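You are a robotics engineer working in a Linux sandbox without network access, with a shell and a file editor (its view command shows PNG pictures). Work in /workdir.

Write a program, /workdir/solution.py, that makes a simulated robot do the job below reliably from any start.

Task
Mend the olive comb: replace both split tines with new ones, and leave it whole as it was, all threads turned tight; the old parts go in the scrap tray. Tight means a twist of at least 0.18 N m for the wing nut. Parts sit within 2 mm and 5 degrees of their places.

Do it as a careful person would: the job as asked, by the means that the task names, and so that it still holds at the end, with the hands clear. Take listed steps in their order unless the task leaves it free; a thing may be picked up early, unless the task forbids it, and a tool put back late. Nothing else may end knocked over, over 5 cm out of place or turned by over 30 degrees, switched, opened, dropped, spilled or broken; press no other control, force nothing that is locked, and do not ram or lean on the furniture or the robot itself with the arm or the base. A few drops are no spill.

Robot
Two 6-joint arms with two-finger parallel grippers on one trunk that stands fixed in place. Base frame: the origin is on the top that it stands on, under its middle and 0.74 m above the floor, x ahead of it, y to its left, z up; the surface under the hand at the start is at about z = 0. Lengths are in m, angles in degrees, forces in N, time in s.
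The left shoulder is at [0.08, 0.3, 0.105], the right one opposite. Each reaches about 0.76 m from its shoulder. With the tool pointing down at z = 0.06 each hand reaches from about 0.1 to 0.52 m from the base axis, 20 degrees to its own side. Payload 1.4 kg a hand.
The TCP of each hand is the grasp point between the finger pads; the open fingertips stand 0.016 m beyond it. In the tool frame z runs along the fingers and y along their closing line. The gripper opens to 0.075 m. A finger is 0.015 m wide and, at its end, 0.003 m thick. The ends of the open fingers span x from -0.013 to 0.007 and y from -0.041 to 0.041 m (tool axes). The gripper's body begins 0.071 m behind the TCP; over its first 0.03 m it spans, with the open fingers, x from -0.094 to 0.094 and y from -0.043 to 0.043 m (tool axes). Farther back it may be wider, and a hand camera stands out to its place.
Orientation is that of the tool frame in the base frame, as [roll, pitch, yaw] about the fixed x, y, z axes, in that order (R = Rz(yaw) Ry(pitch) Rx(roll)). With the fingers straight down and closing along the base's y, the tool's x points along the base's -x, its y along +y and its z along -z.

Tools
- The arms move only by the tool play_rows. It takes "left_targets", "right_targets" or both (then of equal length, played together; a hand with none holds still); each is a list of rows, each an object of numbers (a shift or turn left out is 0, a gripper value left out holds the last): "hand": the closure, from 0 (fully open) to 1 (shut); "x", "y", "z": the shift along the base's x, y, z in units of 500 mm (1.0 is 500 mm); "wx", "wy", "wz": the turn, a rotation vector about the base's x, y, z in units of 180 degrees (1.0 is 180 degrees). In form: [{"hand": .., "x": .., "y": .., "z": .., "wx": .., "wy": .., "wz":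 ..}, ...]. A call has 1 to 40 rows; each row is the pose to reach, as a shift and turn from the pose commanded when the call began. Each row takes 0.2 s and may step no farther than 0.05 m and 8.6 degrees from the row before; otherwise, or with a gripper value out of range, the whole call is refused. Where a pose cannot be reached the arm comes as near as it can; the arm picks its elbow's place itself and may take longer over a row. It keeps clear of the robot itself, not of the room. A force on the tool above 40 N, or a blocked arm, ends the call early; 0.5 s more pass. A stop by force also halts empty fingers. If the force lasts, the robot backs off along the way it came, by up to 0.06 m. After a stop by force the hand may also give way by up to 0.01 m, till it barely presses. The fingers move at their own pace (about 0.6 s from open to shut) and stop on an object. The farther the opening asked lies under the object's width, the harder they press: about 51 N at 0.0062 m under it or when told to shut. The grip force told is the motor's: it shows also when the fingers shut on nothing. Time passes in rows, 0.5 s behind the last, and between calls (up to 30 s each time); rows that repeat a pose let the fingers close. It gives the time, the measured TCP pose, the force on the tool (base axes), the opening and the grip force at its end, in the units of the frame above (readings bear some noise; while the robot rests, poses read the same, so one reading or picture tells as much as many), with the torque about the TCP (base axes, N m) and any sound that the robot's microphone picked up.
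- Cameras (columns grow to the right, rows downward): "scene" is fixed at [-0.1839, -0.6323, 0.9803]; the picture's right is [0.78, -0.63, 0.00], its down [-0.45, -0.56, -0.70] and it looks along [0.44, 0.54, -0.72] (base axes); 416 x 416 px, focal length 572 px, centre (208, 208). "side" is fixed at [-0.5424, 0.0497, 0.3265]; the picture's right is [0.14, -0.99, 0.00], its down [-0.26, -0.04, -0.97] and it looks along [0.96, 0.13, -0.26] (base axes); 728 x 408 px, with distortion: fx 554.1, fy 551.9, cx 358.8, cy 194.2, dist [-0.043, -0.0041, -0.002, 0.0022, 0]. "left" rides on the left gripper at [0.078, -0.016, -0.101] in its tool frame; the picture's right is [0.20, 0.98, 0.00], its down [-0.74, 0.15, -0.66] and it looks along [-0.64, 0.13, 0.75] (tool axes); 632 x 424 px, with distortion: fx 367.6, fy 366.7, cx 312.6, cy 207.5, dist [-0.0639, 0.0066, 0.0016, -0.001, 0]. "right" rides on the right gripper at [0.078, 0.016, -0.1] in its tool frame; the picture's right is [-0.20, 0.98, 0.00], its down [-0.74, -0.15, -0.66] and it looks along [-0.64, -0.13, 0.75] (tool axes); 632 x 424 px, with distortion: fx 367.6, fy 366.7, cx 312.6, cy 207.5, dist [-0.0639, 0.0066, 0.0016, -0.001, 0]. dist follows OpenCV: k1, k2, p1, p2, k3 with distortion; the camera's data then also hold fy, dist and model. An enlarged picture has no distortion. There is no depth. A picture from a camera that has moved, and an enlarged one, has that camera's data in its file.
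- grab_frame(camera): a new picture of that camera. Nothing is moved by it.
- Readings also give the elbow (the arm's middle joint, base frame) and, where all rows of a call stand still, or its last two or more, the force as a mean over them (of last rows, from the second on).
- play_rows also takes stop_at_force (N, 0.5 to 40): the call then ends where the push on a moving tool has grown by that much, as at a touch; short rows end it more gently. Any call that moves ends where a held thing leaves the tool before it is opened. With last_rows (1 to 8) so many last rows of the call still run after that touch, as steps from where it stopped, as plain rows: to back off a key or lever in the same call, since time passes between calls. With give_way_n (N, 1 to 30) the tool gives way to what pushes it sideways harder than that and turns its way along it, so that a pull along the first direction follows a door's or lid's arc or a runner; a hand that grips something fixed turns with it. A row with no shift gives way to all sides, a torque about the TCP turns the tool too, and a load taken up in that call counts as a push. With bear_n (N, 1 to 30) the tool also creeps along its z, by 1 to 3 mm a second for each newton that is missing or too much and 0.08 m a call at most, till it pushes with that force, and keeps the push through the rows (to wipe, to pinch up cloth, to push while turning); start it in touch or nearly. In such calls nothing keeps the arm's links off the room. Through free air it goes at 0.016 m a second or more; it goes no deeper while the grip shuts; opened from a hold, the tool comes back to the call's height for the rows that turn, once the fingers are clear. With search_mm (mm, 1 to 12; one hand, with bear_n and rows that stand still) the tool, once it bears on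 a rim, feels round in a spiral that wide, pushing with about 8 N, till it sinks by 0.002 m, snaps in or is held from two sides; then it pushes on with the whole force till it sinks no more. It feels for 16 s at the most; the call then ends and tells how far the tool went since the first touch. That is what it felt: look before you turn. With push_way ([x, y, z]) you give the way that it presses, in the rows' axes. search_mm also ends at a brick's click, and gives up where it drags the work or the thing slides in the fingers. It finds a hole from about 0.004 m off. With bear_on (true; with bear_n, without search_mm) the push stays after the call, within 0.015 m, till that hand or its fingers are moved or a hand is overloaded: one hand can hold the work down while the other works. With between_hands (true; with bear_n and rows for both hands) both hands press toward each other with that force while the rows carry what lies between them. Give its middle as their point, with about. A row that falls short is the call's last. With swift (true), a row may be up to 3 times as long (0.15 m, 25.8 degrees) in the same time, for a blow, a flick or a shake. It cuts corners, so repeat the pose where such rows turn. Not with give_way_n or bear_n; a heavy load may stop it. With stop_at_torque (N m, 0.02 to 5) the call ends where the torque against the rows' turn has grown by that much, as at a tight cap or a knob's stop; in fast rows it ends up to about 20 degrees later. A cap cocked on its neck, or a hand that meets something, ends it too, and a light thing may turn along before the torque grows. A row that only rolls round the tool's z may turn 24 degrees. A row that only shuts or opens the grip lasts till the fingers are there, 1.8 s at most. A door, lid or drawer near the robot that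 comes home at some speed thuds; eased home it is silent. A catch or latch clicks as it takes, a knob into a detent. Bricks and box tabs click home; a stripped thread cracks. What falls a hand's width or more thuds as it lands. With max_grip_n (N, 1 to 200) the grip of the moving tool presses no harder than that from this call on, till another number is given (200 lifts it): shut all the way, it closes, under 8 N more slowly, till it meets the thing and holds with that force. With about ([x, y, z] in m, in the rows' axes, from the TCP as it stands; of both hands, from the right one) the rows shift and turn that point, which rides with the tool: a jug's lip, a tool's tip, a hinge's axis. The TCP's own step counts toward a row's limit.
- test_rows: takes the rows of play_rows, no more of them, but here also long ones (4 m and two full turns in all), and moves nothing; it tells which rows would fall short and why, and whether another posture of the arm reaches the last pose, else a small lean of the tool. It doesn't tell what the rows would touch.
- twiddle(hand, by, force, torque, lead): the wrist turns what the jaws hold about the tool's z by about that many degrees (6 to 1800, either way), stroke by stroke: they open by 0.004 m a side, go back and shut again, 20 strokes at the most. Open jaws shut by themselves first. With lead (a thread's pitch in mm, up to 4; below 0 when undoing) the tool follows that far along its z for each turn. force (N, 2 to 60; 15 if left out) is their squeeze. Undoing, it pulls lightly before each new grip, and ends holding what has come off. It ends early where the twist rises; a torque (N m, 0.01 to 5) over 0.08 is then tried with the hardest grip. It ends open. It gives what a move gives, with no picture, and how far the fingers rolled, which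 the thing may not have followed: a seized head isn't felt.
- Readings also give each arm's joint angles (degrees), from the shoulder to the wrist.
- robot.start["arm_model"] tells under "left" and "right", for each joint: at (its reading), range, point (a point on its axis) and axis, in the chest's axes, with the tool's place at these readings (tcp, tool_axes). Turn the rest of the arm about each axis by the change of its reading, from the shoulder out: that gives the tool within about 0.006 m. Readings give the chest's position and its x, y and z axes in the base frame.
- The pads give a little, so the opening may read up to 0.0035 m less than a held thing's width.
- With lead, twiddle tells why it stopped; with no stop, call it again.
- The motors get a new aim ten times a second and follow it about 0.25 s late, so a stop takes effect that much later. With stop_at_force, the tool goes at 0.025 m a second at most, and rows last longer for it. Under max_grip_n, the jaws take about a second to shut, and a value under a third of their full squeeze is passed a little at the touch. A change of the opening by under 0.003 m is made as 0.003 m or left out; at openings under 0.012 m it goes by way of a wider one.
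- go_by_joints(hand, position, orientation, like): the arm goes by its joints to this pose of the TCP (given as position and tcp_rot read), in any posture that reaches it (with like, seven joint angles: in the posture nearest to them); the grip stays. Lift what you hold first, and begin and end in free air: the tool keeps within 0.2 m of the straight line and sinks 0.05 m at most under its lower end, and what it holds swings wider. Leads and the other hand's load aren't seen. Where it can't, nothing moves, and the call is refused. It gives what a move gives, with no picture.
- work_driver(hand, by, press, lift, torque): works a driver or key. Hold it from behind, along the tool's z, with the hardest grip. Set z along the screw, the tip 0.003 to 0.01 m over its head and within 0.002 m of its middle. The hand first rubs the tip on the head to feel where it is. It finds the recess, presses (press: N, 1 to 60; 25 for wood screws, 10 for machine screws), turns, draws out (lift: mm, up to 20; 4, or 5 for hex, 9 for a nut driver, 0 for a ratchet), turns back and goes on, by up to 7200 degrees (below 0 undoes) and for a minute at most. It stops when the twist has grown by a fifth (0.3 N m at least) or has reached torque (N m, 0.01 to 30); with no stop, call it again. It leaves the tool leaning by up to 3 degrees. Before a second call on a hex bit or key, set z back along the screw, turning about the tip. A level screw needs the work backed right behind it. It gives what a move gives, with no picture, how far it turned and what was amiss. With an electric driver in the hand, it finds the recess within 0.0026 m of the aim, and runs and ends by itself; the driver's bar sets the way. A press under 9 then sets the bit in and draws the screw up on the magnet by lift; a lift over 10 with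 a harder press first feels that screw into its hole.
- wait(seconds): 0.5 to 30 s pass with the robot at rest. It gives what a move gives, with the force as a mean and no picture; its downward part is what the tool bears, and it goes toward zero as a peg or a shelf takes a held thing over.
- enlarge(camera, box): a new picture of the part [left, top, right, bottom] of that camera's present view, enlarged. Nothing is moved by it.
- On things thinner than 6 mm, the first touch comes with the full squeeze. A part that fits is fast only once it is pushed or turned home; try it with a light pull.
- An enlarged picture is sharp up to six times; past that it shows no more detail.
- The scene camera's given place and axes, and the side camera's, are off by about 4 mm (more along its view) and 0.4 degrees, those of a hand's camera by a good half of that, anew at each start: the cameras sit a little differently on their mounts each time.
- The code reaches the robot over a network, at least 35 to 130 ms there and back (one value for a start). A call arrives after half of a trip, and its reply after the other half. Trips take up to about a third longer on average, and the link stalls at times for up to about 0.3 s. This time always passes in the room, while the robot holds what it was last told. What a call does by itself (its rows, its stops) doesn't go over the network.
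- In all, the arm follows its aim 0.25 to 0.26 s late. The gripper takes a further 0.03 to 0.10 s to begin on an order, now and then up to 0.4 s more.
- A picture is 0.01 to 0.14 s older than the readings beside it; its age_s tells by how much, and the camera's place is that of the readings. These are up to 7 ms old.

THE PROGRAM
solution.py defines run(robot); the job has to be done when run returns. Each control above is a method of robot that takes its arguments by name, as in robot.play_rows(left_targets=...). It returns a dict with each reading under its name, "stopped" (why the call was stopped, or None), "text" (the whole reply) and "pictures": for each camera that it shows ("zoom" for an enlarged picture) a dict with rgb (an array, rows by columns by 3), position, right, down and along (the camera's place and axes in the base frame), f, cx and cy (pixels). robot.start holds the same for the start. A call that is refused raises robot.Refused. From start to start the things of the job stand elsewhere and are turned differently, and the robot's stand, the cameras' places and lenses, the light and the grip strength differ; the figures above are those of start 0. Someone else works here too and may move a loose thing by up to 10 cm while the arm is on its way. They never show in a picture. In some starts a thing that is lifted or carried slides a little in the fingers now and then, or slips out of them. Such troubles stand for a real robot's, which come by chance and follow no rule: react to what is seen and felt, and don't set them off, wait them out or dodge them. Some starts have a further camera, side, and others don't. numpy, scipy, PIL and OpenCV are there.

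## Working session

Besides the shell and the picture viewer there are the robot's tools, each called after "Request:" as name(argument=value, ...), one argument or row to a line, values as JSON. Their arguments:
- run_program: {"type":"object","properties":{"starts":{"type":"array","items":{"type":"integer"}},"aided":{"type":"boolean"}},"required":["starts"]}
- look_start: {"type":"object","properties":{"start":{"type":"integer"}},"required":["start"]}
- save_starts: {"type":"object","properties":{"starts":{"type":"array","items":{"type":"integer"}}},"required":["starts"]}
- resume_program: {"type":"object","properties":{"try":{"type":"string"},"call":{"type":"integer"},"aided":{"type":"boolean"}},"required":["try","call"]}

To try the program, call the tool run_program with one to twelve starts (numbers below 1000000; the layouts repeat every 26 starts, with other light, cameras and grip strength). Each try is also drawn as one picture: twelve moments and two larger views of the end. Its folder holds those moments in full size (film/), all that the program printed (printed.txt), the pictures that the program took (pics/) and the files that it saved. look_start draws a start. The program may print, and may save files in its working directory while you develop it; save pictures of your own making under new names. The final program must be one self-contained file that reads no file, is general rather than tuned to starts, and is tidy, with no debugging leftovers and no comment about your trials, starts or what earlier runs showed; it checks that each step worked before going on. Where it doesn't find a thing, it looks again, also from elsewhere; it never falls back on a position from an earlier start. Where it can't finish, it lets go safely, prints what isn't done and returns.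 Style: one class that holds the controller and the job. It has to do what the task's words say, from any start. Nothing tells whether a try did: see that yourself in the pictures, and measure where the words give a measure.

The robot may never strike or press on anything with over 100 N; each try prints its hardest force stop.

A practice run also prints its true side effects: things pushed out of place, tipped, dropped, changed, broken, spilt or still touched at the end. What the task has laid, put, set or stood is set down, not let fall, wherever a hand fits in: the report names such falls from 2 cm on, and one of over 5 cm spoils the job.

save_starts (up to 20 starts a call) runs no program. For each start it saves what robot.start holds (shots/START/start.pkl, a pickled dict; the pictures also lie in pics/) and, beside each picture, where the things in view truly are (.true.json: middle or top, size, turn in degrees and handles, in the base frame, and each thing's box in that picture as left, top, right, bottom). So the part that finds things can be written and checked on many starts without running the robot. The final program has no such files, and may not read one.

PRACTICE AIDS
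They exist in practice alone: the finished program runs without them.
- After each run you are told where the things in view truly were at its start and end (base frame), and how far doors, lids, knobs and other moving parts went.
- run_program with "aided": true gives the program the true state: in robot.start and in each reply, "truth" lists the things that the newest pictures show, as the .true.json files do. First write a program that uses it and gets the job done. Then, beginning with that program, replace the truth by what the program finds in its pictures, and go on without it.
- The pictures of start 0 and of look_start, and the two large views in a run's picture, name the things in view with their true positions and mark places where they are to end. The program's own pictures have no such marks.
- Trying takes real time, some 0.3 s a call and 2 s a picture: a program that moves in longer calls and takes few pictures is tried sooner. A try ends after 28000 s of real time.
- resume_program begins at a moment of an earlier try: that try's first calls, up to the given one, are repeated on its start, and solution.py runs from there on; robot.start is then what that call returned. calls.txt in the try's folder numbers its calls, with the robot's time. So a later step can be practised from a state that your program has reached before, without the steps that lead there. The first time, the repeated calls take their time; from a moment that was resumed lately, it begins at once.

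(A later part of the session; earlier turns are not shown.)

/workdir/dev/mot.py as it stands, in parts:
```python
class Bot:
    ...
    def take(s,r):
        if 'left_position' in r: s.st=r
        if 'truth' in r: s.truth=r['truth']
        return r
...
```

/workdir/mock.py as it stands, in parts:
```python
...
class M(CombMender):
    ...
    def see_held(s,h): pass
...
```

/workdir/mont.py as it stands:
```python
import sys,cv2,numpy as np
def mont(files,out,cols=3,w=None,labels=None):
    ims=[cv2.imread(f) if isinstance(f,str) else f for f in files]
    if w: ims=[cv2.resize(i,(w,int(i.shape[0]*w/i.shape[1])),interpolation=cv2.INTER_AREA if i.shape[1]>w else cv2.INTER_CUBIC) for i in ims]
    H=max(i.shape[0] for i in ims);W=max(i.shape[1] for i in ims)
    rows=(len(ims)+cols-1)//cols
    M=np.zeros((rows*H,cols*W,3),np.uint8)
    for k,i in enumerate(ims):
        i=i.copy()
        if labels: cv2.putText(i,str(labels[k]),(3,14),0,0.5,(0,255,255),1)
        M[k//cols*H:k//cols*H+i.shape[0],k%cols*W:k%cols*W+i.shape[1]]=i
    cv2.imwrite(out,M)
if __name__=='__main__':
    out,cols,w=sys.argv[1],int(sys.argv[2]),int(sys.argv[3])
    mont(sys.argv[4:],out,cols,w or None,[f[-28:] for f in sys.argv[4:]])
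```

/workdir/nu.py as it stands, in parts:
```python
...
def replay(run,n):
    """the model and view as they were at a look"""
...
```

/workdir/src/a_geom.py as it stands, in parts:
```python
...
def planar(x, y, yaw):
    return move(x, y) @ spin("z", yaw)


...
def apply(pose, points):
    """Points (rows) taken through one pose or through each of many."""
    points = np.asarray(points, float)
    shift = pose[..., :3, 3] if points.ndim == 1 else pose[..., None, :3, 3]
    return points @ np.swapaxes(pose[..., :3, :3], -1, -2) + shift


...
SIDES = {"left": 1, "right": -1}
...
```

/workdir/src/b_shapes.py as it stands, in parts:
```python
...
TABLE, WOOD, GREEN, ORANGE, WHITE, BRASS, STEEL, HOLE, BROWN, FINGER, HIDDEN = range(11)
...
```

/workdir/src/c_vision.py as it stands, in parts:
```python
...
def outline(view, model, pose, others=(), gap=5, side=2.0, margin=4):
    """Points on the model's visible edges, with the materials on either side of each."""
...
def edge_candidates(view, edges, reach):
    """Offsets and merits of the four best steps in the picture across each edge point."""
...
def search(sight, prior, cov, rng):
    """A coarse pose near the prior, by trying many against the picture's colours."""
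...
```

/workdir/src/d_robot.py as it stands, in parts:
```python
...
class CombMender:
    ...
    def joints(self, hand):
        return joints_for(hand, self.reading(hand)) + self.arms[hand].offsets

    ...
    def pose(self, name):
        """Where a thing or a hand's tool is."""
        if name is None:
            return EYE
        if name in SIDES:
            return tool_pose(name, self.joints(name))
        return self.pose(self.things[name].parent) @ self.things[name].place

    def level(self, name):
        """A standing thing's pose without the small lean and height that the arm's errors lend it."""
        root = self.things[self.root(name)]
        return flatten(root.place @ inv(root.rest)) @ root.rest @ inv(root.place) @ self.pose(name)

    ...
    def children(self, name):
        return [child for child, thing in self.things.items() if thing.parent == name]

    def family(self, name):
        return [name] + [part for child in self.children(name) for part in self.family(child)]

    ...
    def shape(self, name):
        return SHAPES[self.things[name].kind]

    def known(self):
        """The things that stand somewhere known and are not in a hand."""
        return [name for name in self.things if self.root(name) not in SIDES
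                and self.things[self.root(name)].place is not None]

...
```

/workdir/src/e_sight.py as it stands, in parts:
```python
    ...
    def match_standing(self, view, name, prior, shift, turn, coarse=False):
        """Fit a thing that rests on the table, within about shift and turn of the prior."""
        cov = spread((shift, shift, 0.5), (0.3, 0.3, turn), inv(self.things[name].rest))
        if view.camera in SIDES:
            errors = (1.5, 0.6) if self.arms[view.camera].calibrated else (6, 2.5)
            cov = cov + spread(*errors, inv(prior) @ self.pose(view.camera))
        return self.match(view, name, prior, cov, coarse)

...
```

View /workdir/v/a.png

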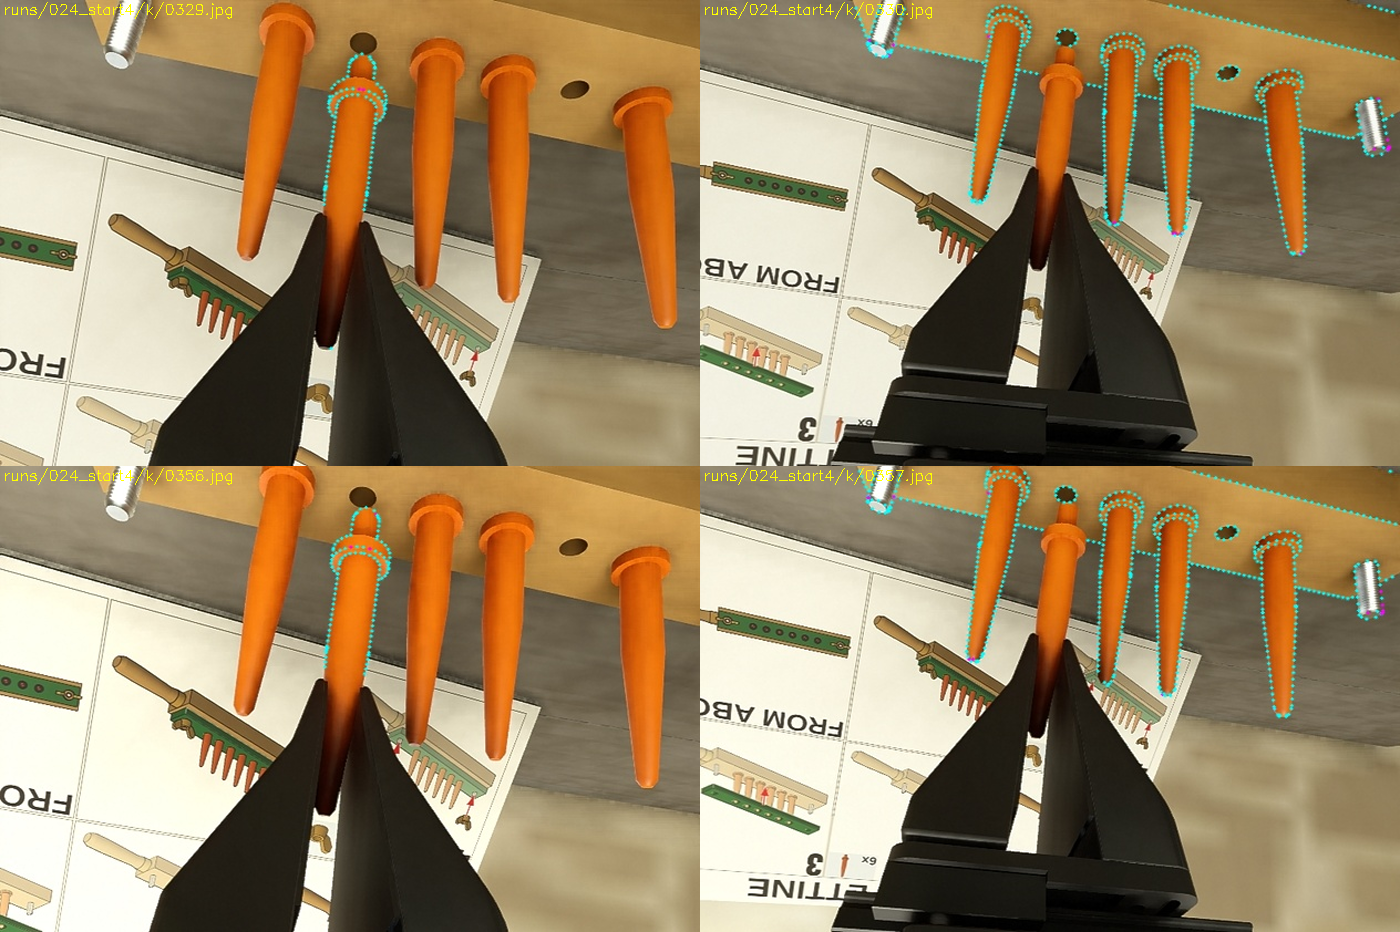

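```bash
cd /workdir && cat > t.py <<'E'
from nu import *
import os
run='runs/024_start4'
log=pickle.load(open(run+'/calls.pkl','rb'))
ks=sorted(int(f[:4]) for f in os.listdir(run+'/k') if f[0]=='0' and f.endswith('pkl'))
m,_=replay('024_start4',330)
for n,k,a,r in log:
    if not(324<=n<=456): continue
    nxt=[q for q in ks if q>n][0]; d=pickle.load(open(f'{run}/k/{nxt:04d}.pkl','rb'))
    for x,b in d['things'].items(): m.things[x].__dict__.update(b.__dict__)
    m.arms=d['arms']
    if 'left_position' in r: m.state=r
    held=m.children('left')
    if not held: continue
    T=[np.array(t['centre'])*1000 for t in r['truth'] if t['name']=='tine']
    fixed=[c for c in T if abs(c[2]-58)<.5]; up=[t for t in r['truth'] if t['name']=='tine' and t['centre'][2]>.06]
    if not up or len(fixed)<4: continue
    # true comb frame from standing tines
    F=np.array(sorted(fixed,key=lambda c:-c[1])); xs=[-60,-12,12,60] if len(F)==4 else [-60,-12,12,36,60]
    if len(F)>5: continue
    A=np.c_[np.ones(len(F)),xs]; co=np.linalg.lstsq(A,F[:,:2],rcond=None)[0]; C=planar(*co[0],np.degrees(np.arctan2(co[1][1],co[1][0])))
    tr=apply(inv(C),np.array(up[0]['centre'])*1000)
    rel=inv(m.pose('comb'))@m.pose(held[0]); est=apply(rel,[0,0,46]); tip=apply(rel,[0,0,0]); x0=36 if tr[0]>0 else -36
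    if tr[2]<85: print(n,k[:4],'true',(tr-[x0,0,72]).round(1),up[0]['tilt'],'est',(est-[x0,0,72]).round(1),'tip',(tip-[x0,0,26]).round(1),'err',(est-tr).round(1), (m.joints('left')).round(1))
E
python3 t.py | cut -c1-170 | head -75
```

```text
328 play true [0.3 0.9 7. ] 1 est [-0.6  1.9  6.3] tip [-0.8  1.7  6.3] err [-0.8  1.  -0.7] [-51.2  10.7  98.6  48.4  22.1 -43.3]
329 enla true [0.3 0.9 7. ] 1 est [-0.5  2.1  6.3] tip [-0.8  1.6  6.3] err [-0.7  1.3 -0.7] [-51.2  10.7  98.6  48.4  22.1 -43.3]
330 enla true [0.3 0.9 7. ] 1 est [0.1 1.8 5.8] tip [-0.3  1.3  5.8] err [-0.1  0.9 -1.2] [-51.2  10.7  98.6  48.4  22.1 -43.3]
331 play true [-0.7 -0.2  2. ] 1 est [ 0.7 -0.2  1.7] tip [ 0.5 -0.4  1.7] err [ 1.4 -0.  -0.3] [-51.6  10.3 100.2  47.   22.4 -43.9]
332 play true [-1.7 -0.2  3. ] 2 est [ 0.6 -0.2  2.5] tip [ 0.6 -0.1  2.5] err [ 2.3  0.1 -0.5] [-51.6   9.9 100.7  46.6  22.5 -44. ]
333 play true [-1.7 -0.2  3. ] 2 est [0.2 0.2 2.6] tip [0.3 0.3 2.6] err [ 1.9  0.4 -0.4] [-51.5   9.9 100.7  46.6  22.4 -43.9]
334 play true [0.1 3.9 0. ] 1 est [ 1.6  4.4 -1.8] tip [ 2.4  5.9 -1.8] err [ 1.5  0.5 -1.8] [-51.5   9.  103.4  42.6  23.  -43.3]
335 play true [-2.6 -2.3  8. ] 1 est [-0.5 -2.2  6.9] tip [-0.8 -2.2  6.9] err [ 2.1  0.1 -1.1] [-51.8   9.6  99.9  48.   22.7 -44. ]
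336 enla true [-2.6 -2.3  8. ] 1 est [-0.5 -2.7  6.5] tip [-1.1 -3.9  6.5] err [ 2.  -0.4 -1.5] [-51.8   9.6  99.9  48.   22.7 -44. ]
337 enla true [-2.6 -2.3  8. ] 1 est [-2.4 -0.9  6.6] tip [-3.  -2.1  6.7] err [ 0.2  1.4 -1.4] [-51.8   9.6  99.9  48.   22.7 -44. ]
338 play true [ 2.5 -3.   3. ] 0 est [ 2.7 -1.2  2.7] tip [ 2.5 -1.5  2.7] err [ 0.2  1.9 -0.3] [-52.7   9.4 101.4  45.7  23.3 -44.2]
339 play true [ 2.5 -3.   4. ] 0 est [ 1.7 -1.   2.6] tip [ 1.7 -1.   2.6] err [-0.7  2.  -1.4] [-52.6   9.  102.   45.2  23.5 -44.1]
340 play true [ 1.5 -4.1  3. ] 1 est [ 0.  -0.8  1.6] tip [ 0.1 -0.7  1.6] err [-1.5  3.3 -1.4] [-52.4   8.5 102.9  44.4  23.4 -43.9]
341 play true [ 1.5 -4.1  3. ] 1 est [-0.1 -0.7  1.5] tip [-0.  -0.6  1.5] err [-1.6  3.4 -1.5] [-52.4   8.5 102.9  44.4  23.4 -43.9]
342 play true [ 1.5 -3.1  3. ] 1 est [-0.3 -0.4  1.5] tip [-0.2 -0.3  1.5] err [-1.8  2.6 -1.5] [-52.3   8.5 102.9  44.4  23.4 -43.8]
343 play true [ 2.4 -2.   5. ] 1 est [0.8 0.9 4. ] tip [1.  1.1 4. ] err [-1.6  2.9 -1. ] [-52.3   8.6 102.4  44.6  23.4 -43.8]
344 play true [6.1 3.2 0. ] 1 est [ 4.2  6.4 -1.8] tip [ 4.9  7.7 -1.8] err [-1.9  3.2 -1.8] [-52.4   8.8 104.   41.2  24.  -43.3]
345 play true [ 0.6 -5.1  5. ] 2 est [ 0.2 -3.1  4.2] tip [ 0.1 -3.5  4.2] err [-0.3  2.  -0.8] [-52.5   8.7 102.   45.8  23.1 -43.9]
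346 enla true [ 0.6 -5.1  5. ] 2 est [ 0.3 -3.6  4. ] tip [ 0.2 -5.1  4. ] err [-0.3  1.5 -1. ] [-52.5   8.7 102.   45.8  23.1 -43.9]
347 enla true [ 0.6 -5.1  5. ] 2 est [ 0.8 -4.2  3.8] tip [ 0.7 -5.7  3.8] err [ 0.3  0.9 -1.2] [-52.5   8.7 102.   45.8  23.1 -43.9]
348 play true [-0.5 -3.2  3. ] 1 est [-0.2 -2.2  1.7] tip [-0.2 -2.5  1.7] err [ 0.3  1.  -1.3] [-52.8   7.9 103.7  43.8  24.4 -44.2]
349 play true [ 0.4 -2.1  4. ] 0 est [ 0.6 -1.   2.2] tip [ 0.7 -1.1  2.2] err [ 0.2  1.1 -1.8] [-52.8   8.  103.7  43.5  24.4 -44.2]
350 play true [ 1.3 -0.1  4. ] 0 est [1.  1.6 3. ] tip [1. 2. 3.] err [-0.3  1.7 -1. ] [-52.7   8.  103.7  43.   24.7 -43.6]
351 play true [ 0.3 -0.1  4. ] 0 est [-0.   1.5  2.5] tip [0.  1.8 2.5] err [-0.3  1.6 -1.5] [-52.6   7.9 103.8  42.9  24.6 -43.6]
352 play true [-2.5 -3.3  3. ] 1 est [-1.8 -1.9  1.8] tip [-2.3 -2.1  1.8] err [ 0.7  1.3 -1.2] [-52.9   8.  103.6  44.   24.7 -43.9]
353 play true [-0.5 -3.2  3. ] 0 est [-0.6 -0.8  1.8] tip [-0.7 -1.   1.8] err [-0.1  2.4 -1.2] [-52.7   8.  103.7  43.6  24.3 -43.8]
354 play true [3.9 3.7 0. ] 2 est [ 4.   5.1 -2.1] tip [ 5.2  6.5 -2. ] err [ 0.2  1.3 -2.1] [-52.7   7.5 106.   39.3  24.9 -43.8]
355 play true [-1.8 -3.6 10. ] 1 est [-1.1 -2.1  8.1] tip [-1.2 -2.   8.1] err [ 0.7  1.5 -1.9] [-53.    7.5 102.9  44.9  24.8 -44.1]
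356 enla true [-1.8 -3.6 10. ] 1 est [-1.  -2.4  8.2] tip [-1.  -3.5  8.3] err [ 0.8  1.1 -1.8] [-53.    7.5 102.9  44.9  24.8 -44.1]
357 enla true [-1.8 -3.6 10. ] 1 est [-1.4 -1.9  8.8] tip [-1.4 -2.9  8.9] err [ 0.3  1.7 -1.2] [-53.    7.5 102.9  44.9  24.8 -44.1]
358 play true [ 1.3 -5.4  3. ] 0 est [ 1.5 -3.6  2.6] tip [ 1.5 -3.8  2.6] err [ 0.2  1.8 -0.4] [-54.    7.3 104.9  42.6  25.9 -44.4]
359 play true [ 1.3 -4.4  4. ] 0 est [ 1.6 -2.4  2.9] tip [ 1.6 -2.3  2.9] err [ 0.3  2.  -1.1] [-54.    7.4 104.9  42.4  26.2 -44.7]
360 play true [ 1.3 -4.4  3. ] 0 est [ 1.4 -2.6  2.3] tip [ 1.4 -2.6  2.3] err [ 0.1  1.8 -0.7] [-54.    7.3 105.   42.3  26.2 -44.7]
361 play true [5.  1.8 0. ] 2 est [ 4.5  4.4 -1.7] tip [ 5.8  6.5 -1.7] err [-0.5  2.6 -1.7] [-54.    6.4 108.2  37.   27.3 -44.5]
362 play true [ 0.3 -5.5  7. ] 3 est [-1.  -1.1  6.1] tip [-1.1 -1.1  6.1] err [-1.3  4.4 -0.9] [-53.5   7.2 104.3  43.1  26.1 -44.3]
363 enla true [ 0.3 -5.5  7. ] 3 est [-0.9 -1.8  5.9] tip [-1.1 -3.3  5.9] err [-1.3  3.6 -1.1] [-53.5   7.2 104.3  43.1  26.1 -44.3]
388 play true [-0.  -0.1  7. ] 1 est [1.1 0.3 6.7] tip [1.  0.2 6.7] err [ 1.2  0.3 -0.3] [-39.1   6.6 101.3  55.   12.3 -34.4]
389 enla true [-0.  -0.1  7. ] 1 est [1.1 0.5 6.3] tip [0.9 0.4 6.3] err [ 1.1  0.6 -0.7] [-39.1   6.6 101.3  55.   12.3 -34.4]
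390 enla true [-0.  -0.1  7. ] 1 est [0.  1.6 6.1] tip [-0.2  1.4  6.1] err [ 0.1  1.7 -0.9] [-39.1   6.6 101.3  55.   12.3 -34.4]
391 play true [ 1.1 -2.   3. ] 1 est [ 1.1 -1.   2.4] tip [ 0.8 -1.3  2.4] err [ 0.   1.  -0.6] [-39.6   6.5 102.2  54.4  12.4 -34.6]
392 play true [ 1.1 -2.   3. ] 1 est [ 0.8 -0.5  2.6] tip [ 0.8 -0.3  2.6] err [-0.3  1.5 -0.4] [-39.5   5.9 102.9  53.6  12.4 -34.5]
393 play true [ 1. -1.  3.] 2 est [0.2 0.2 2.5] tip [0.2 0.3 2.5] err [-0.8  1.2 -0.5] [-39.3   6.  102.9  53.6  12.4 -34.6]
394 play true [ 1. -1.  0.] 2 est [-0.1  0.8 -1.6] tip [ 0.5  2.  -1.5] err [-1.1  1.8 -1.6] [-39.3   4.6 105.6  50.7  12.4 -34.2]
395 play true [ 0.1 -3.1  9. ] 1 est [ 1.1 -2.   7.5] tip [ 0.9 -2.2  7.5] err [ 1.   1.1 -1.5] [-39.6   6.  101.6  55.3  12.3 -34.7]
396 enla true [ 0.1 -3.1  9. ] 1 est [ 1.  -2.2  7.5] tip [ 0.7 -3.4  7.5] err [ 0.9  0.8 -1.5] [-39.6   6.  101.6  55.3  12.3 -34.7]
397 enla true [ 0.1 -3.1  9. ] 1 est [ 0.6 -2.   7.8] tip [ 0.3 -3.1  7.8] err [ 0.5  1.1 -1.2] [-39.6   6.  101.6  55.3  12.3 -34.7]
398 play true [ 2.1 -2.   3. ] 1 est [ 2.1 -0.6  2.5] tip [ 2.  -0.7  2.5] err [ 0.1  1.4 -0.5] [-40.1   5.4 103.7  52.7  13.1 -35.2]
399 play true [ 2.1 -2.   3. ] 1 est [ 1.  -0.4  2.5] tip [ 0.9 -0.5  2.5] err [-1.   1.5 -0.5] [-39.9   5.3 103.8  52.7  13.1 -35.1]
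400 play true [ 2.1 -2.   3. ] 1 est [0.3 0.2 2.2] tip [0.2 0.1 2.2] err [-1.7  2.2 -0.8] [-39.8   5.4 103.8  52.6  13.1 -34.9]
401 play true [ 1. -1.  0.] 0 est [ 0.7  1.5 -1.4] tip [ 1.4  3.1 -1.4] err [-0.3  2.5 -1.4] [-39.9   3.4 107.3  48.8  13.4 -34.8]
402 play true [ 1.2 -4.   7. ] 3 est [ 0.1 -1.6  6.7] tip [ 0.1 -1.6  6.7] err [-1.   2.5 -0.3] [-39.8   4.9 103.3  53.5  13.  -35.2]
403 enla true [ 1.2 -4.   7. ] 3 est [ 0.  -2.6  6.2] tip [-0.4 -4.7  6.3] err [-1.2  1.4 -0.8] [-39.8   4.9 103.3  53.5  13.  -35.2]
404 enla true [ 1.2 -4.   7. ] 3 est [ 1.3 -3.3  6.1] tip [ 0.8 -5.4  6.2] err [ 0.1  0.7 -0.9] [-39.8   4.9 103.3  53.5  13.  -35.2]
405 play true [-0.  -0.1  5. ] 1 est [1.  0.6 3.8] tip [0.8 0.3 3.8] err [ 1.   0.7 -1.2] [-40.    3.7 105.6  50.6  14.  -35. ]
406 play true [-2.  -1.2  4. ] 0 est [-1.6  0.   2.7] tip [-1.6  0.4  2.7] err [ 0.4  1.2 -1.3] [-39.8   2.3 107.6  48.9  14.1 -34.5]
407 play true [-1.9 -2.2  4. ] 0 est [-1.6 -1.5  2.3] tip [-1.6 -1.3  2.3] err [ 0.4  0.7 -1.7] [-40.    2.3 107.6  49.2  14.1 -34.5]
408 play true [-1.9 -2.2  3. ] 0 est [-1.2 -1.   1.9] tip [-1.3 -0.9  1.9] err [ 0.7  1.2 -1.1] [-40.    2.5 107.4  49.3  14.2 -34.8]
409 play true [-0.  -0.1  3. ] 0 est [0.5 1.  1.2] tip [0.4 1.1 1.2] err [ 0.5  1.1 -1.8] [-40.    3.2 106.8  49.3  14.1 -34.8]
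410 play true [-0.  -0.1  3. ] 0 est [0.5 1.  1.3] tip [0.4 1.1 1.3] err [ 0.5  1.1 -1.7] [-40.    3.1 106.9  49.2  14.2 -34.9]
411 play true [1.7 5.  0. ] 2 est [ 2.   6.3 -2.2] tip [ 2.7  7.8 -2.1] err [ 0.3  1.3 -2.2] [-39.8   2.4 108.9  45.9  14.3 -34.3]
412 play true [-0.8 -4.1  7. ] 4 est [ 0.2 -2.7  5.7] tip [-0.  -3.1  5.7] err [ 1.   1.4 -1.3] [-40.2   2.9 105.9  51.   14.  -35. ]
413 enla true [-0.8 -4.1  7. ] 4 est [ 0.1 -3.7  5.4] tip [-0.5 -5.9  5.5] err [ 1.   0.4 -1.6] [-40.2   2.9 105.9  51.   14.  -35. ]
414 enla true [-0.8 -4.1  7. ] 4 est [-0.7 -2.9  5.5] tip [-1.3 -5.1  5.5] err [ 0.1  1.2 -1.5] [-40.2   2.9 105.9  51.   14.  -35. ]
415 play true [ 1.1 -2.   5. ] 2 est [ 1.3 -0.4  3.9] tip [ 0.9 -0.7  3.9] err [ 0.2  1.6 -1.1] [-41.    1.6 108.2  48.   15.3 -35.1]
416 play true [ 1. -1.  3.] 1 est [1.  0.1 1.4] tip [1.  0.1 1.4] err [ 0.   1.1 -1.6] [-40.8   1.2 109.3  46.7  15.2 -35.1]
417 play true [ 1. -1.  3.] 1 est [0.  0.5 1.2] tip [-0.   0.6  1.2] err [-1.   1.5 -1.8] [-40.7   1.1 109.5  46.6  15.2 -35. ]
418 play true [ 1. -1.  3.] 1 est [0.  0.5 1.3] tip [-0.   0.6  1.3] err [-1.   1.5 -1.7] [-40.7   1.1 109.5  46.6  15.2 -35. ]
419 play true [ 1.1 -2.   4. ] 2 est [0.1 0.2 2. ] tip [0.3 0.2 2. ] err [-0.9  2.3 -2. ] [-40.5   1.  109.5  46.6  14.7 -34.5]
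420 play true [1.9 2.  0. ] 2 est [ 0.7  4.  -2.4] tip [ 1.7  5.4 -2.4] err [-1.1  1.9 -2.4] [-40.3  -0.2 112.3  42.8  14.8 -34. ]
421 play true [-0.8 -4.1  9. ] 2 est [-0.9 -2.5  7.5] tip [-1.  -2.4  7.5] err [-0.   1.6 -1.5] [-40.9   0.5 108.7  48.2  15.3 -35.2]
422 enla true [-0.8 -4.1  9. ] 2 est [-0.9 -2.7  7.5] tip [-0.9 -3.4  7.5] err [-0.   1.5 -1.5] [-40.9   0.5 108.7  48.2  15.3 -35.2]
423 enla true [-0.8 -4.1  9. ] 2 est [-1.1 -3.   7.7] tip [-1.1 -3.8  7.7] err [-0.3  1.1 -1.3] [-40.9   0.5 108.7  48.2  15.3 -35.2]
424 play true [ 0.1 -3.1  6. ] 2 est [ 0.4 -2.   4.8] tip [ 0.3 -2.3  4.8] err [ 0.3  1.  -1.2] [-41.4   0.4 109.6  46.9  15.9 -35.3]
425 play true [ 0.2 -4.1  3. ] 1 est [-1.  -2.2  1.3] tip [-1.  -2.2  1.3] err [-1.2  1.9 -1.7] [-41.2  -0.  110.9  45.7  15.9 -35.2]
426 play true [ 0.2 -4.1  2. ] 1 est [-0.9 -2.4  1. ] tip [-0.9 -2.4  1. ] err [-1.1  1.7 -1. ] [-41.2  -0.  111.   45.6  16.  -35.3]
```

```bash
cd /workdir && cat src/c_vision.py
```

```text
# ------------------------------------------------------------------------------------ vision
# A "part" is a list of solids with its pose; a model is a list of parts in the model's frame.


def camera_pose(picture):
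    pose = move(*np.array(picture["position"]) * 1000)
    left, _, right = np.linalg.svd(np.c_[picture["right"], picture["down"], picture["along"]])
    pose[:3, :3] = left @ right
    return pose


def make_view(picture, pose, white=None):
    """An undistorted picture with its colour features; pose is that of its camera."""
    rgb, focal = picture["rgb"], picture["f"]
    centre = np.array([picture["cx"], picture["cy"]]) - 0.5
    if "dist" in picture:
        lens, plain = (np.array([(focal, 0, centre[0]), (0, fy, centre[1]), (0, 0, 1)])
                       for fy in (picture["fy"], focal))
        rgb = cv2.undistort(rgb, lens, np.array(picture["dist"], float), None, plain)
    image = rgb.astype(np.float32)
    smooth = cv2.GaussianBlur(image, (0, 0), 0.7)
    logs = np.log(smooth + 12)
    features = np.dstack([logs[..., 0] - logs[..., 1], logs[..., 2] - logs[..., 1],
                          np.log(smooth.mean(2) + 25)])
    sample = features[::4, ::4].reshape(-1, 3)
    sample = sample[(sample[:, 2] > 4.3) & (np.abs(sample[:, :2] - [0.1, -0.1]).max(1) < 0.3)]
    if white is None or len(sample) > features[::4, ::4, 0].size / 3:
        white = np.median(sample[:, :2], 0) if len(sample) else np.zeros(2, np.float32)
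    features[..., :2] -= white
    return Record(image=image, features=features, white=white, focal=focal, centre=centre,
                  pose=pose, size=np.array(rgb.shape[1::-1]), maps={},
                  shown=np.ones(rgb.shape[:2], np.uint8))


def hide(view, spheres):
    """Mark the pixels that these spheres cover as telling nothing."""
    seen = apply(inv(view.pose), spheres[:, :3])
    for point, radius in zip(seen, spheres[:, 3]):
        if point[2] > radius + 20:
            size = max(radius, 5) * view.focal * norm(point) / point[2] ** 2
            cv2.circle(view.shown, project(view, point).astype(int).tolist(), int(size) + 1, 0, -1)


def project(view, points):
    """Pixels of points given in the camera's frame."""
    return points[..., :2] / np.maximum(points[..., 2:], 1) * view.focal + view.centre


def rays_of(view, pixels):
    rays = np.concatenate([(pixels - view.centre) / view.focal, np.ones((len(pixels), 1))], 1)
    return rays / norm(rays, axis=1, keepdims=True)


def sample_at(image, pixels):
    pixels = pixels.astype(np.float32)
    return cv2.remap(image, pixels[..., 0], pixels[..., 1], cv2.INTER_LINEAR,
                     borderMode=cv2.BORDER_REPLICATE)


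def cast(parts, rays):
    """Range, material and normal of what each ray from the camera meets first."""
    reach, normal = np.full(len(rays), np.inf), np.zeros((len(rays), 3))
    material = np.zeros(len(rays), int)
    for solids, pose in parts:
        eye, local = inv(pose)[:3, 3], rays @ pose[:3, :3]
        for solid in solids:
            to_middle = solid.middle - eye
            near = np.flatnonzero((local @ to_middle) ** 2
                                  > to_middle @ to_middle - solid.radius ** 2)
            if len(near):
                slope = local[near] @ solid.normals.T + 1e-12
                crossing = (solid.levels - solid.normals @ eye) / slope
                entries = np.where(slope < 0, crossing, -np.inf)
                entry, leave = entries.max(1), np.where(slope > 0, crossing, np.inf).min(1)
                hit = (entry > 0) & (entry < leave) & (entry < reach[near])
                reach[near[hit]], material[near[hit]] = entry[hit], solid.material
                normal[near[hit]] = solid.normals[entries[hit].argmax(1)] @ pose[:3, :3].T
    return reach, material, normal


def outline(view, model, pose, others=(), gap=5, side=2.0, margin=4):
    """Points on the model's visible edges, with the materials on either side of each."""
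    points, tangents, owners = [], [], []
    for solids, place in model:
        eye = inv(pose @ place)[:3, 3]
        for solid in solids:
            facing, (f, g) = solid.normals @ eye > solid.levels, solid.faces
            sharp = (solid.normals[f] * solid.normals[g]).sum(1) < 0.75
            shown = (facing[f] != facing[g]) | (facing[f] & sharp)
            starts, spans = solid.starts[shown], (solid.ends - solid.starts)[shown]
            scale = view.focal / max(norm(solid.middle - eye), 50)
            ends = np.r_[0, np.cumsum(norm(spans, axis=1))]
            marks = np.arange(gap / 2, ends[-1] * scale, gap) / scale
            edge = np.searchsorted(ends, marks) - 1
            units = spans[edge] / norm(spans[edge], axis=1, keepdims=True)
            points.append(apply(place, starts[edge] + (marks - ends[edge])[:, None] * units))
            tangents.append(units @ place[:3, :3].T)
            owners.append(np.full(len(edge), solid.material))
    points, tangents, owners = np.vstack(points), np.vstack(tangents), np.concatenate(owners)
    seen = apply(pose, points)
    pixels = project(view, seen)
    run = project(view, seen + 0.1 * tangents @ pose[:3, :3].T) - pixels
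    length = norm(run, axis=1)
    keep = ((seen[:, 2] > 20) & (pixels > margin).all(1) & (pixels < view.size - margin).all(1)
            & (length * seen[:, 2] > 0.03 * view.focal))
    points, seen, pixels, owners = points[keep], seen[keep], pixels[keep], owners[keep]
    normals = run[keep, ::-1] * [1, -1] / length[keep, None]
    parts = [(solids, pose @ place) for solids, place in model] + list(others)
    probes = np.vstack([pixels - side * normals, pixels + side * normals, pixels])
    reach, material, facing = (np.split(v, 3) for v in cast(parts, rays_of(view, probes)))
    before, after = material[:2]
    keep = ((reach[2] > norm(seen, axis=1) - 1) & (before != HIDDEN) & (after != HIDDEN)
            & ((before != after) | ((facing[0] * facing[1]).sum(1) < 0.6))
            & ((before == owners) | (after == owners)))
    keep &= view.shown[tuple(np.clip(pixels, 0, view.size - 1).astype(int).T[::-1])] > 0
    if (owners == FINGER).all():
        keep &= before != after
    return Record(points=points[keep], pixels=pixels[keep], normals=normals[keep],
                  before=before[keep], after=after[keep])


def edge_slopes(view, pose, edges):
    """How far each edge point moves across its edge for a small motion of the model."""
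    seen = apply(pose, edges.points)
    inward = -(edges.normals * seen[:, :2]).sum(1) / seen[:, 2]
    slopes = np.c_[edges.normals, inward] * view.focal / seen[:, 2:] @ pose[:3, :3]
    return np.c_[slopes, np.cross(edges.points, slopes) * RAD]


def edge_candidates(view, edges, reach):
    """Offsets and merits of the four best steps in the picture across each edge point."""
    step = max(0.5, reach / 16)
    offsets, width = np.arange(-reach, reach + 1e-6, step), max(1.0, step * 1.2)
    across = edges.normals[:, None]

    def strip(image, where):
        pixels = edges.pixels[:, None] + where[..., None] * across
        return sum(sample_at(image, pixels + k * across[..., ::-1] * [1, -1])
                   for k in (-1.2, 0, 1.2)) / 3

    change, wide = (strip(view.features, offsets + w) - strip(view.features, offsets - w)
                    for w in (width, width + 1.2))
    wanted = TINTS[edges.after] - TINTS[edges.before]
    size = norm(wanted, axis=1)
    tinted = ((size > 0.2) & (edges.before != HOLE) & (edges.after != HOLE))[:, None]
    agreement = (wide[..., :2] * wanted[:, None]).sum(2) / np.maximum(size, 0.2)[:, None] ** 2
    brighter = np.isin(edges.before, (HOLE, FINGER)) * 1.0 - np.isin(edges.after, (HOLE, FINGER))
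    gate = np.where(tinted, np.clip(3 * agreement, 0.03, 1),
                    np.where(brighter[:, None] * change[..., 2] < 0, 0.05, 0.5))
    strength = norm(change * [0.7, 0.7, 1], axis=2)
    peak = np.zeros_like(strength, bool)
    peak[:, 1:-1] = (strength[:, 1:-1] > strength[:, :-2]) & (strength[:, 1:-1] >= strength[:, 2:])
    merit = peak * gate * strength ** 2 / (strength ** 2 + 0.0064) * np.minimum(0.6 + strength, 1)
    best = np.argsort(-merit, 1)[:, :4]
    # An edge lies where the plain picture is half-way between its two sides.
    around = np.linspace(-2, 2, 9) * width
    profile = strip(view.image, (offsets[best][..., None] + around).reshape(len(best), -1))
    rise = np.diff(profile.reshape(len(best), 4, 9, 3), axis=2)
    weight = np.maximum((rise * rise[:, :, 2:6].sum(2, keepdims=True)).sum(3), 0) ** 2 + 1e-9
    centred = (weight * (around[1:] + around[:-1]) / 2).sum(2) / weight.sum(2)
    return offsets[best] + centred, np.take_along_axis(merit, best, 1)


def fit(sights, prior, cov, start=None, reaches=(14, 7, 3)):
    """Pull a model onto the edges in pictures; sights are (view, model, others).

    Poses are in the camera's frame. Gives the pose, its covariance and the share of edges met.
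    """
    pose, stiffness = prior if start is None else start, inv(cov)
    for reach in reaches:
        found = []
        for view, model, others in sights:
            edges = outline(view, model, pose, others, side=np.clip(reach / 4, 1.5, 3))
            if len(edges.points) >= 12:
                found.append((*edge_candidates(view, edges, reach), edge_slopes(view, pose, edges)))
                view.edges = edges  # DEV
        if not found:
            return Record(pose=pose, cov=cov, quality=0.0, count=0)
        offsets, merits, slopes = (np.vstack(column) for column in zip(*found))
        motion, moved = np.zeros(6), to_vector(inv(prior) @ pose)
        for blur in (*np.geomspace(reach * 0.6, max(0.6, reach * 0.12), 10), 0.9):
            misses = offsets - (slopes @ motion)[:, None]
            pulls = merits * np.exp(-0.5 * (misses / blur) ** 2)
            miss = (pulls * misses).sum(1) / (pulls.sum(1) + 1e-9)
            trust = pulls.sum(1) / (pulls.sum(1) + 0.15)
            weighted = slopes.T * trust / (3 * blur) ** 2
            normal = weighted @ slopes + stiffness
            motion += np.linalg.solve(normal, weighted @ miss - stiffness @ (motion + moved))
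        pose = pose @ from_vector(motion)
    if len(sights) == 1:  # DEV
        view.marks = getattr(view, "marks", []) + [(edges.pixels + edges.normals * (slopes @ motion)[:, None], trust)]  # DEV
    return Record(pose=pose, cov=inv(normal), quality=trust.mean(), count=len(trust))


def best_of(matches):
    """Of rival matches, the one that the picture bears out most."""
    return max(matches, key=lambda found: (found.good, (found.quality - 0.4) * found.count ** 0.4))


def colour_maps(view, blur):
    """For each material, how much every pixel looks like it."""
    if blur not in view.maps:
        tint, light = view.features[..., :2], view.features[..., 2]
        size = norm(tint, axis=2) + 1e-6
        maps = np.zeros((len(TINTS),) + light.shape, np.float32)
        for material, width, least, most in ((WOOD, 0.3, 0.4, 2.3), (GREEN, 0.65, 0.15, 9),
                                             (ORANGE, 0.22, 0.4, 9), (BRASS, 0.4, 0.3, 9),
                                             (BROWN, 0.35, 0.4, 2.3)):
            full = norm(TINTS[material])
            angle = np.arccos(np.clip(tint @ TINTS[material] / full / size, -1, 1))
            maps[material] = (np.exp(-0.5 * (angle / width) ** 2)
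                              * np.clip((size / full - least) / 0.25, 0, 1)
                              * np.clip((most - size / full) / 0.6, 0, 1))
        maps[WHITE] = (np.clip((light - np.percentile(light, 35) - 0.2) / 0.2, 0, 1)
                       * np.clip((0.3 - size) / 0.15, 0, 1))
        steps = np.hypot(cv2.Sobel(light, -1, 1, 0), cv2.Sobel(light, -1, 0, 1))
        maps[STEEL] = np.clip(steps / 0.5 - 0.2, 0, 1) * np.clip((0.4 - size) / 0.15, 0, 1)
        view.maps[blur] = np.array([cv2.GaussianBlur(m, (0, 0), blur) for m in maps])
    return view.maps[blur]


def search(sight, prior, cov, rng):
    """A coarse pose near the prior, by trying many against the picture's colours."""
    view, model, others = sight
    motion, scatter, stiffness = np.zeros(6), cov, inv(cov)
    for blur, count in ((6, 3000), (4, 900), (2, 900), (2, 500)):
        pose = prior @ from_vector(motion)
        edges = outline(view, model, pose, others, gap=9, margin=-60 if blur == 6 else 0)
        keep = np.flatnonzero(edges.before != edges.after)
        if len(keep) < 8:
            break
        keep = keep[::len(keep) // 150 + 1]
        maps = colour_maps(view, blur)
        tries = np.vstack([motion, rng.multivariate_normal(motion, scatter, count)])
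        pixels = project(view, apply(prior @ from_vector(tries), edges.points[keep]))
        score = -0.01 * len(keep) ** 0.5 * (tries @ stiffness * tries).sum(1)
        for sign in (-1, 1):
            at = np.rint(pixels + sign * 5 * edges.normals[keep]).astype(int)
            inside = ((at >= 0) & (at < view.size)).all(2)
            x, y = np.moveaxis(np.clip(at, 0, view.size - 1), -1, 0)
            contrast = maps[edges.after[keep], y, x] - maps[edges.before[keep], y, x]
            score += sign * (inside * contrast).sum(1)
        best = tries[np.argsort(-score)[:12]]
        motion, scatter = best[0], np.cov(best.T) * 0.25 + scatter * 0.06
    return prior @ from_vector(motion)


def locate(view, points, allowed, rng, count=5):
    """The places on the table, as (x, y, yaw), where probes best match a picture, and the scores."""
    maps = colour_maps(view, 1.5 if view.pose[2, 3] > 600 else 3)
    materials, weights, to_camera = points[:, 3].astype(int), points[:, 4], inv(view.pose)

    def scores(places):
        seen = apply(to_camera @ planar(*places.T), points[:, :3])
        at = np.rint(project(view, seen)).astype(int)
        x, y = np.moveaxis(np.clip(at, 0, view.size - 1), -1, 0)
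        known = ((at >= 0) & (at < view.size)).all(2) & (seen[..., 2] > 40) & (view.shown[y, x] > 0)
        return np.where(known, maps[materials, y, x], 0.25) @ weights

    # Each try lays one probe, turned at random, on a pixel of its colour.
    tries = []
    for material in np.unique(materials):
        odds = ((maps[material] * view.shown).astype(float) ** 2).ravel() + 1e-9
        y, x = np.unravel_index(rng.choice(len(odds), 6000, p=odds / odds.sum()), view.shown.shape)
        rays = rays_of(view, np.c_[x, y]) @ view.pose[:3, :3].T
        probe = rng.choice(points[(materials == material) & (weights > 0), :3], len(x))
        reach = (probe[:, 2] - view.pose[2, 3]) / np.minimum(rays[:, 2], -1e-3)
        yaw = rng.uniform(-180, 180, len(x))
        origin = (view.pose[:3, 3] + reach[:, None] * rays
                  - (spin("z", yaw)[:, :3, :3] @ probe[..., None])[..., 0])
        tries.append(np.c_[origin[:, :2], yaw])
    tries = np.vstack(tries)
    tries = tries[allowed(tries)]
    size = norm(points[:, :2], axis=1).max()
    scale = np.array([1, 1, 1.5 / size / RAD]) * (4 + size / 15)
    found, first = [], np.concatenate([scores(part) for part in np.array_split(tries, 60)])
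    while len(tries) and len(found) < 3 * count:
        place = tries[first.argmax()]
        apart = norm(np.c_[tries[:, :2] - place[:2], wrap(tries[:, 2] - place[2])] / scale, axis=1)
        tries, first = tries[apart > 3], first[apart > 3]
        for width in (1, 0.7, 0.4, 0.2):
            near = np.vstack([place, place + rng.normal(0, width, (50, 3)) * scale])
            merit = scores(near)
            place = near[merit.argmax()]
        found.append((merit.max(), place))
    best = []
    for merit, place in sorted(found, key=lambda item: -item[0]):
        if all(norm(np.r_[place[:2] - other[:2], wrap(place[2] - other[2])] / scale) > 1.5
               for _, other in best):
            best.append((merit, place))
    return best[:count]
```

```bash
cd /workdir && cat > t.py <<'E'
from nu import *
import os,re
def resid(m,view,name,parts):
    pose=inv(view.pose)@m.pose(name); fam=m.family(name); origin=inv(m.pose(name))
    model=[(m.shape(p).solids,origin@m.pose(p)) for p in fam]
    others=[(m.shape(o).solids,inv(view.pose)@m.pose(o)) for o in m.known()+m.children(view.camera) if o not in fam and o!='tray']+view.cover
    e=outline(view,model,pose,others,gap=2,side=1.5); off,mer=edge_candidates(view,e,3)
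    k=mer.argmax(1); o=off[np.arange(len(k)),k]; ok=(mer.max(1)>.3)&(np.abs(o)<2)&((e.before==ORANGE)!=(e.after==ORANGE))
    mm=o*np.where(e.before==ORANGE,1,-1)*apply(pose,e.points)[:,2]/view.focal
    z=e.points[:,2]-(12 if name=='comb' else 8 if name=='block' else 0)
    return np.c_[z,mm,np.where(e.before==ORANGE,e.after,e.before)][ok]
bins=[-1,.3,1.9,13.5,14.3,17.7,18.3,30,45,60,75,88,90.5,93]
print(bins)
for run in('024_start4','022_start3','022_start24'):
  for what in('comb','spare'):
    R=[]
    for l in open(f'runs/{run}/log.txt'):
        w=l.split()
        if len(w)>6 and w[2]=='match' and w[3] in SIDES and what in l and 'False' in l:
            q=float(re.search(r' q (\S+)',l).group(1))
            if q<.72 or (what=='comb' and int(w[0])%3): continue
            m,v=replay(run,int(w[0]))
            if what=='comb':
                f=m.match_standing(v,'comb',m.level('comb'),4,3); m.things['comb'].place=f.pose; R.append(resid(m,v,'comb',0))
            else:
                if not m.children(w[3]): continue
                m.look_at=lambda *a:v; m.see_held(w[3]); R.append(resid(m,v,m.children(w[3])[0],0))
            if len(R)>14: break
    if not R: continue
    R=np.vstack(R); b=np.digitize(R[:,0],bins)
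    print(run,what,' '.join('%5.2f'%np.median(R[b==i,1]) if (b==i).sum()>5 else '    -' for i in range(1,len(bins))))
E
time python3 t.py
```

```text
[-1, 0.3, 1.9, 13.5, 14.3, 17.7, 18.3, 30, 45, 60, 75, 88, 90.5, 93]
024_start4 comb     -     -     - -0.07 -0.12 -0.10 -0.17 -0.14 -0.06 -0.03 -0.03  0.05  0.02
024_start4 spare  0.13  0.33  0.00 -0.06 -0.02  0.11 -0.09 -0.12 -0.06     -     -     -     -
022_start3 comb     -     -     -     -     -     -  0.15  0.04  0.11 -0.10 -0.10  0.00  0.14
022_start24 comb     -     -     -     -     -     -  0.27  0.07  0.13 -0.15 -0.06  0.09  0.34
real	0m6.918s
user	0m7.088s
sys	0m0.096s
```

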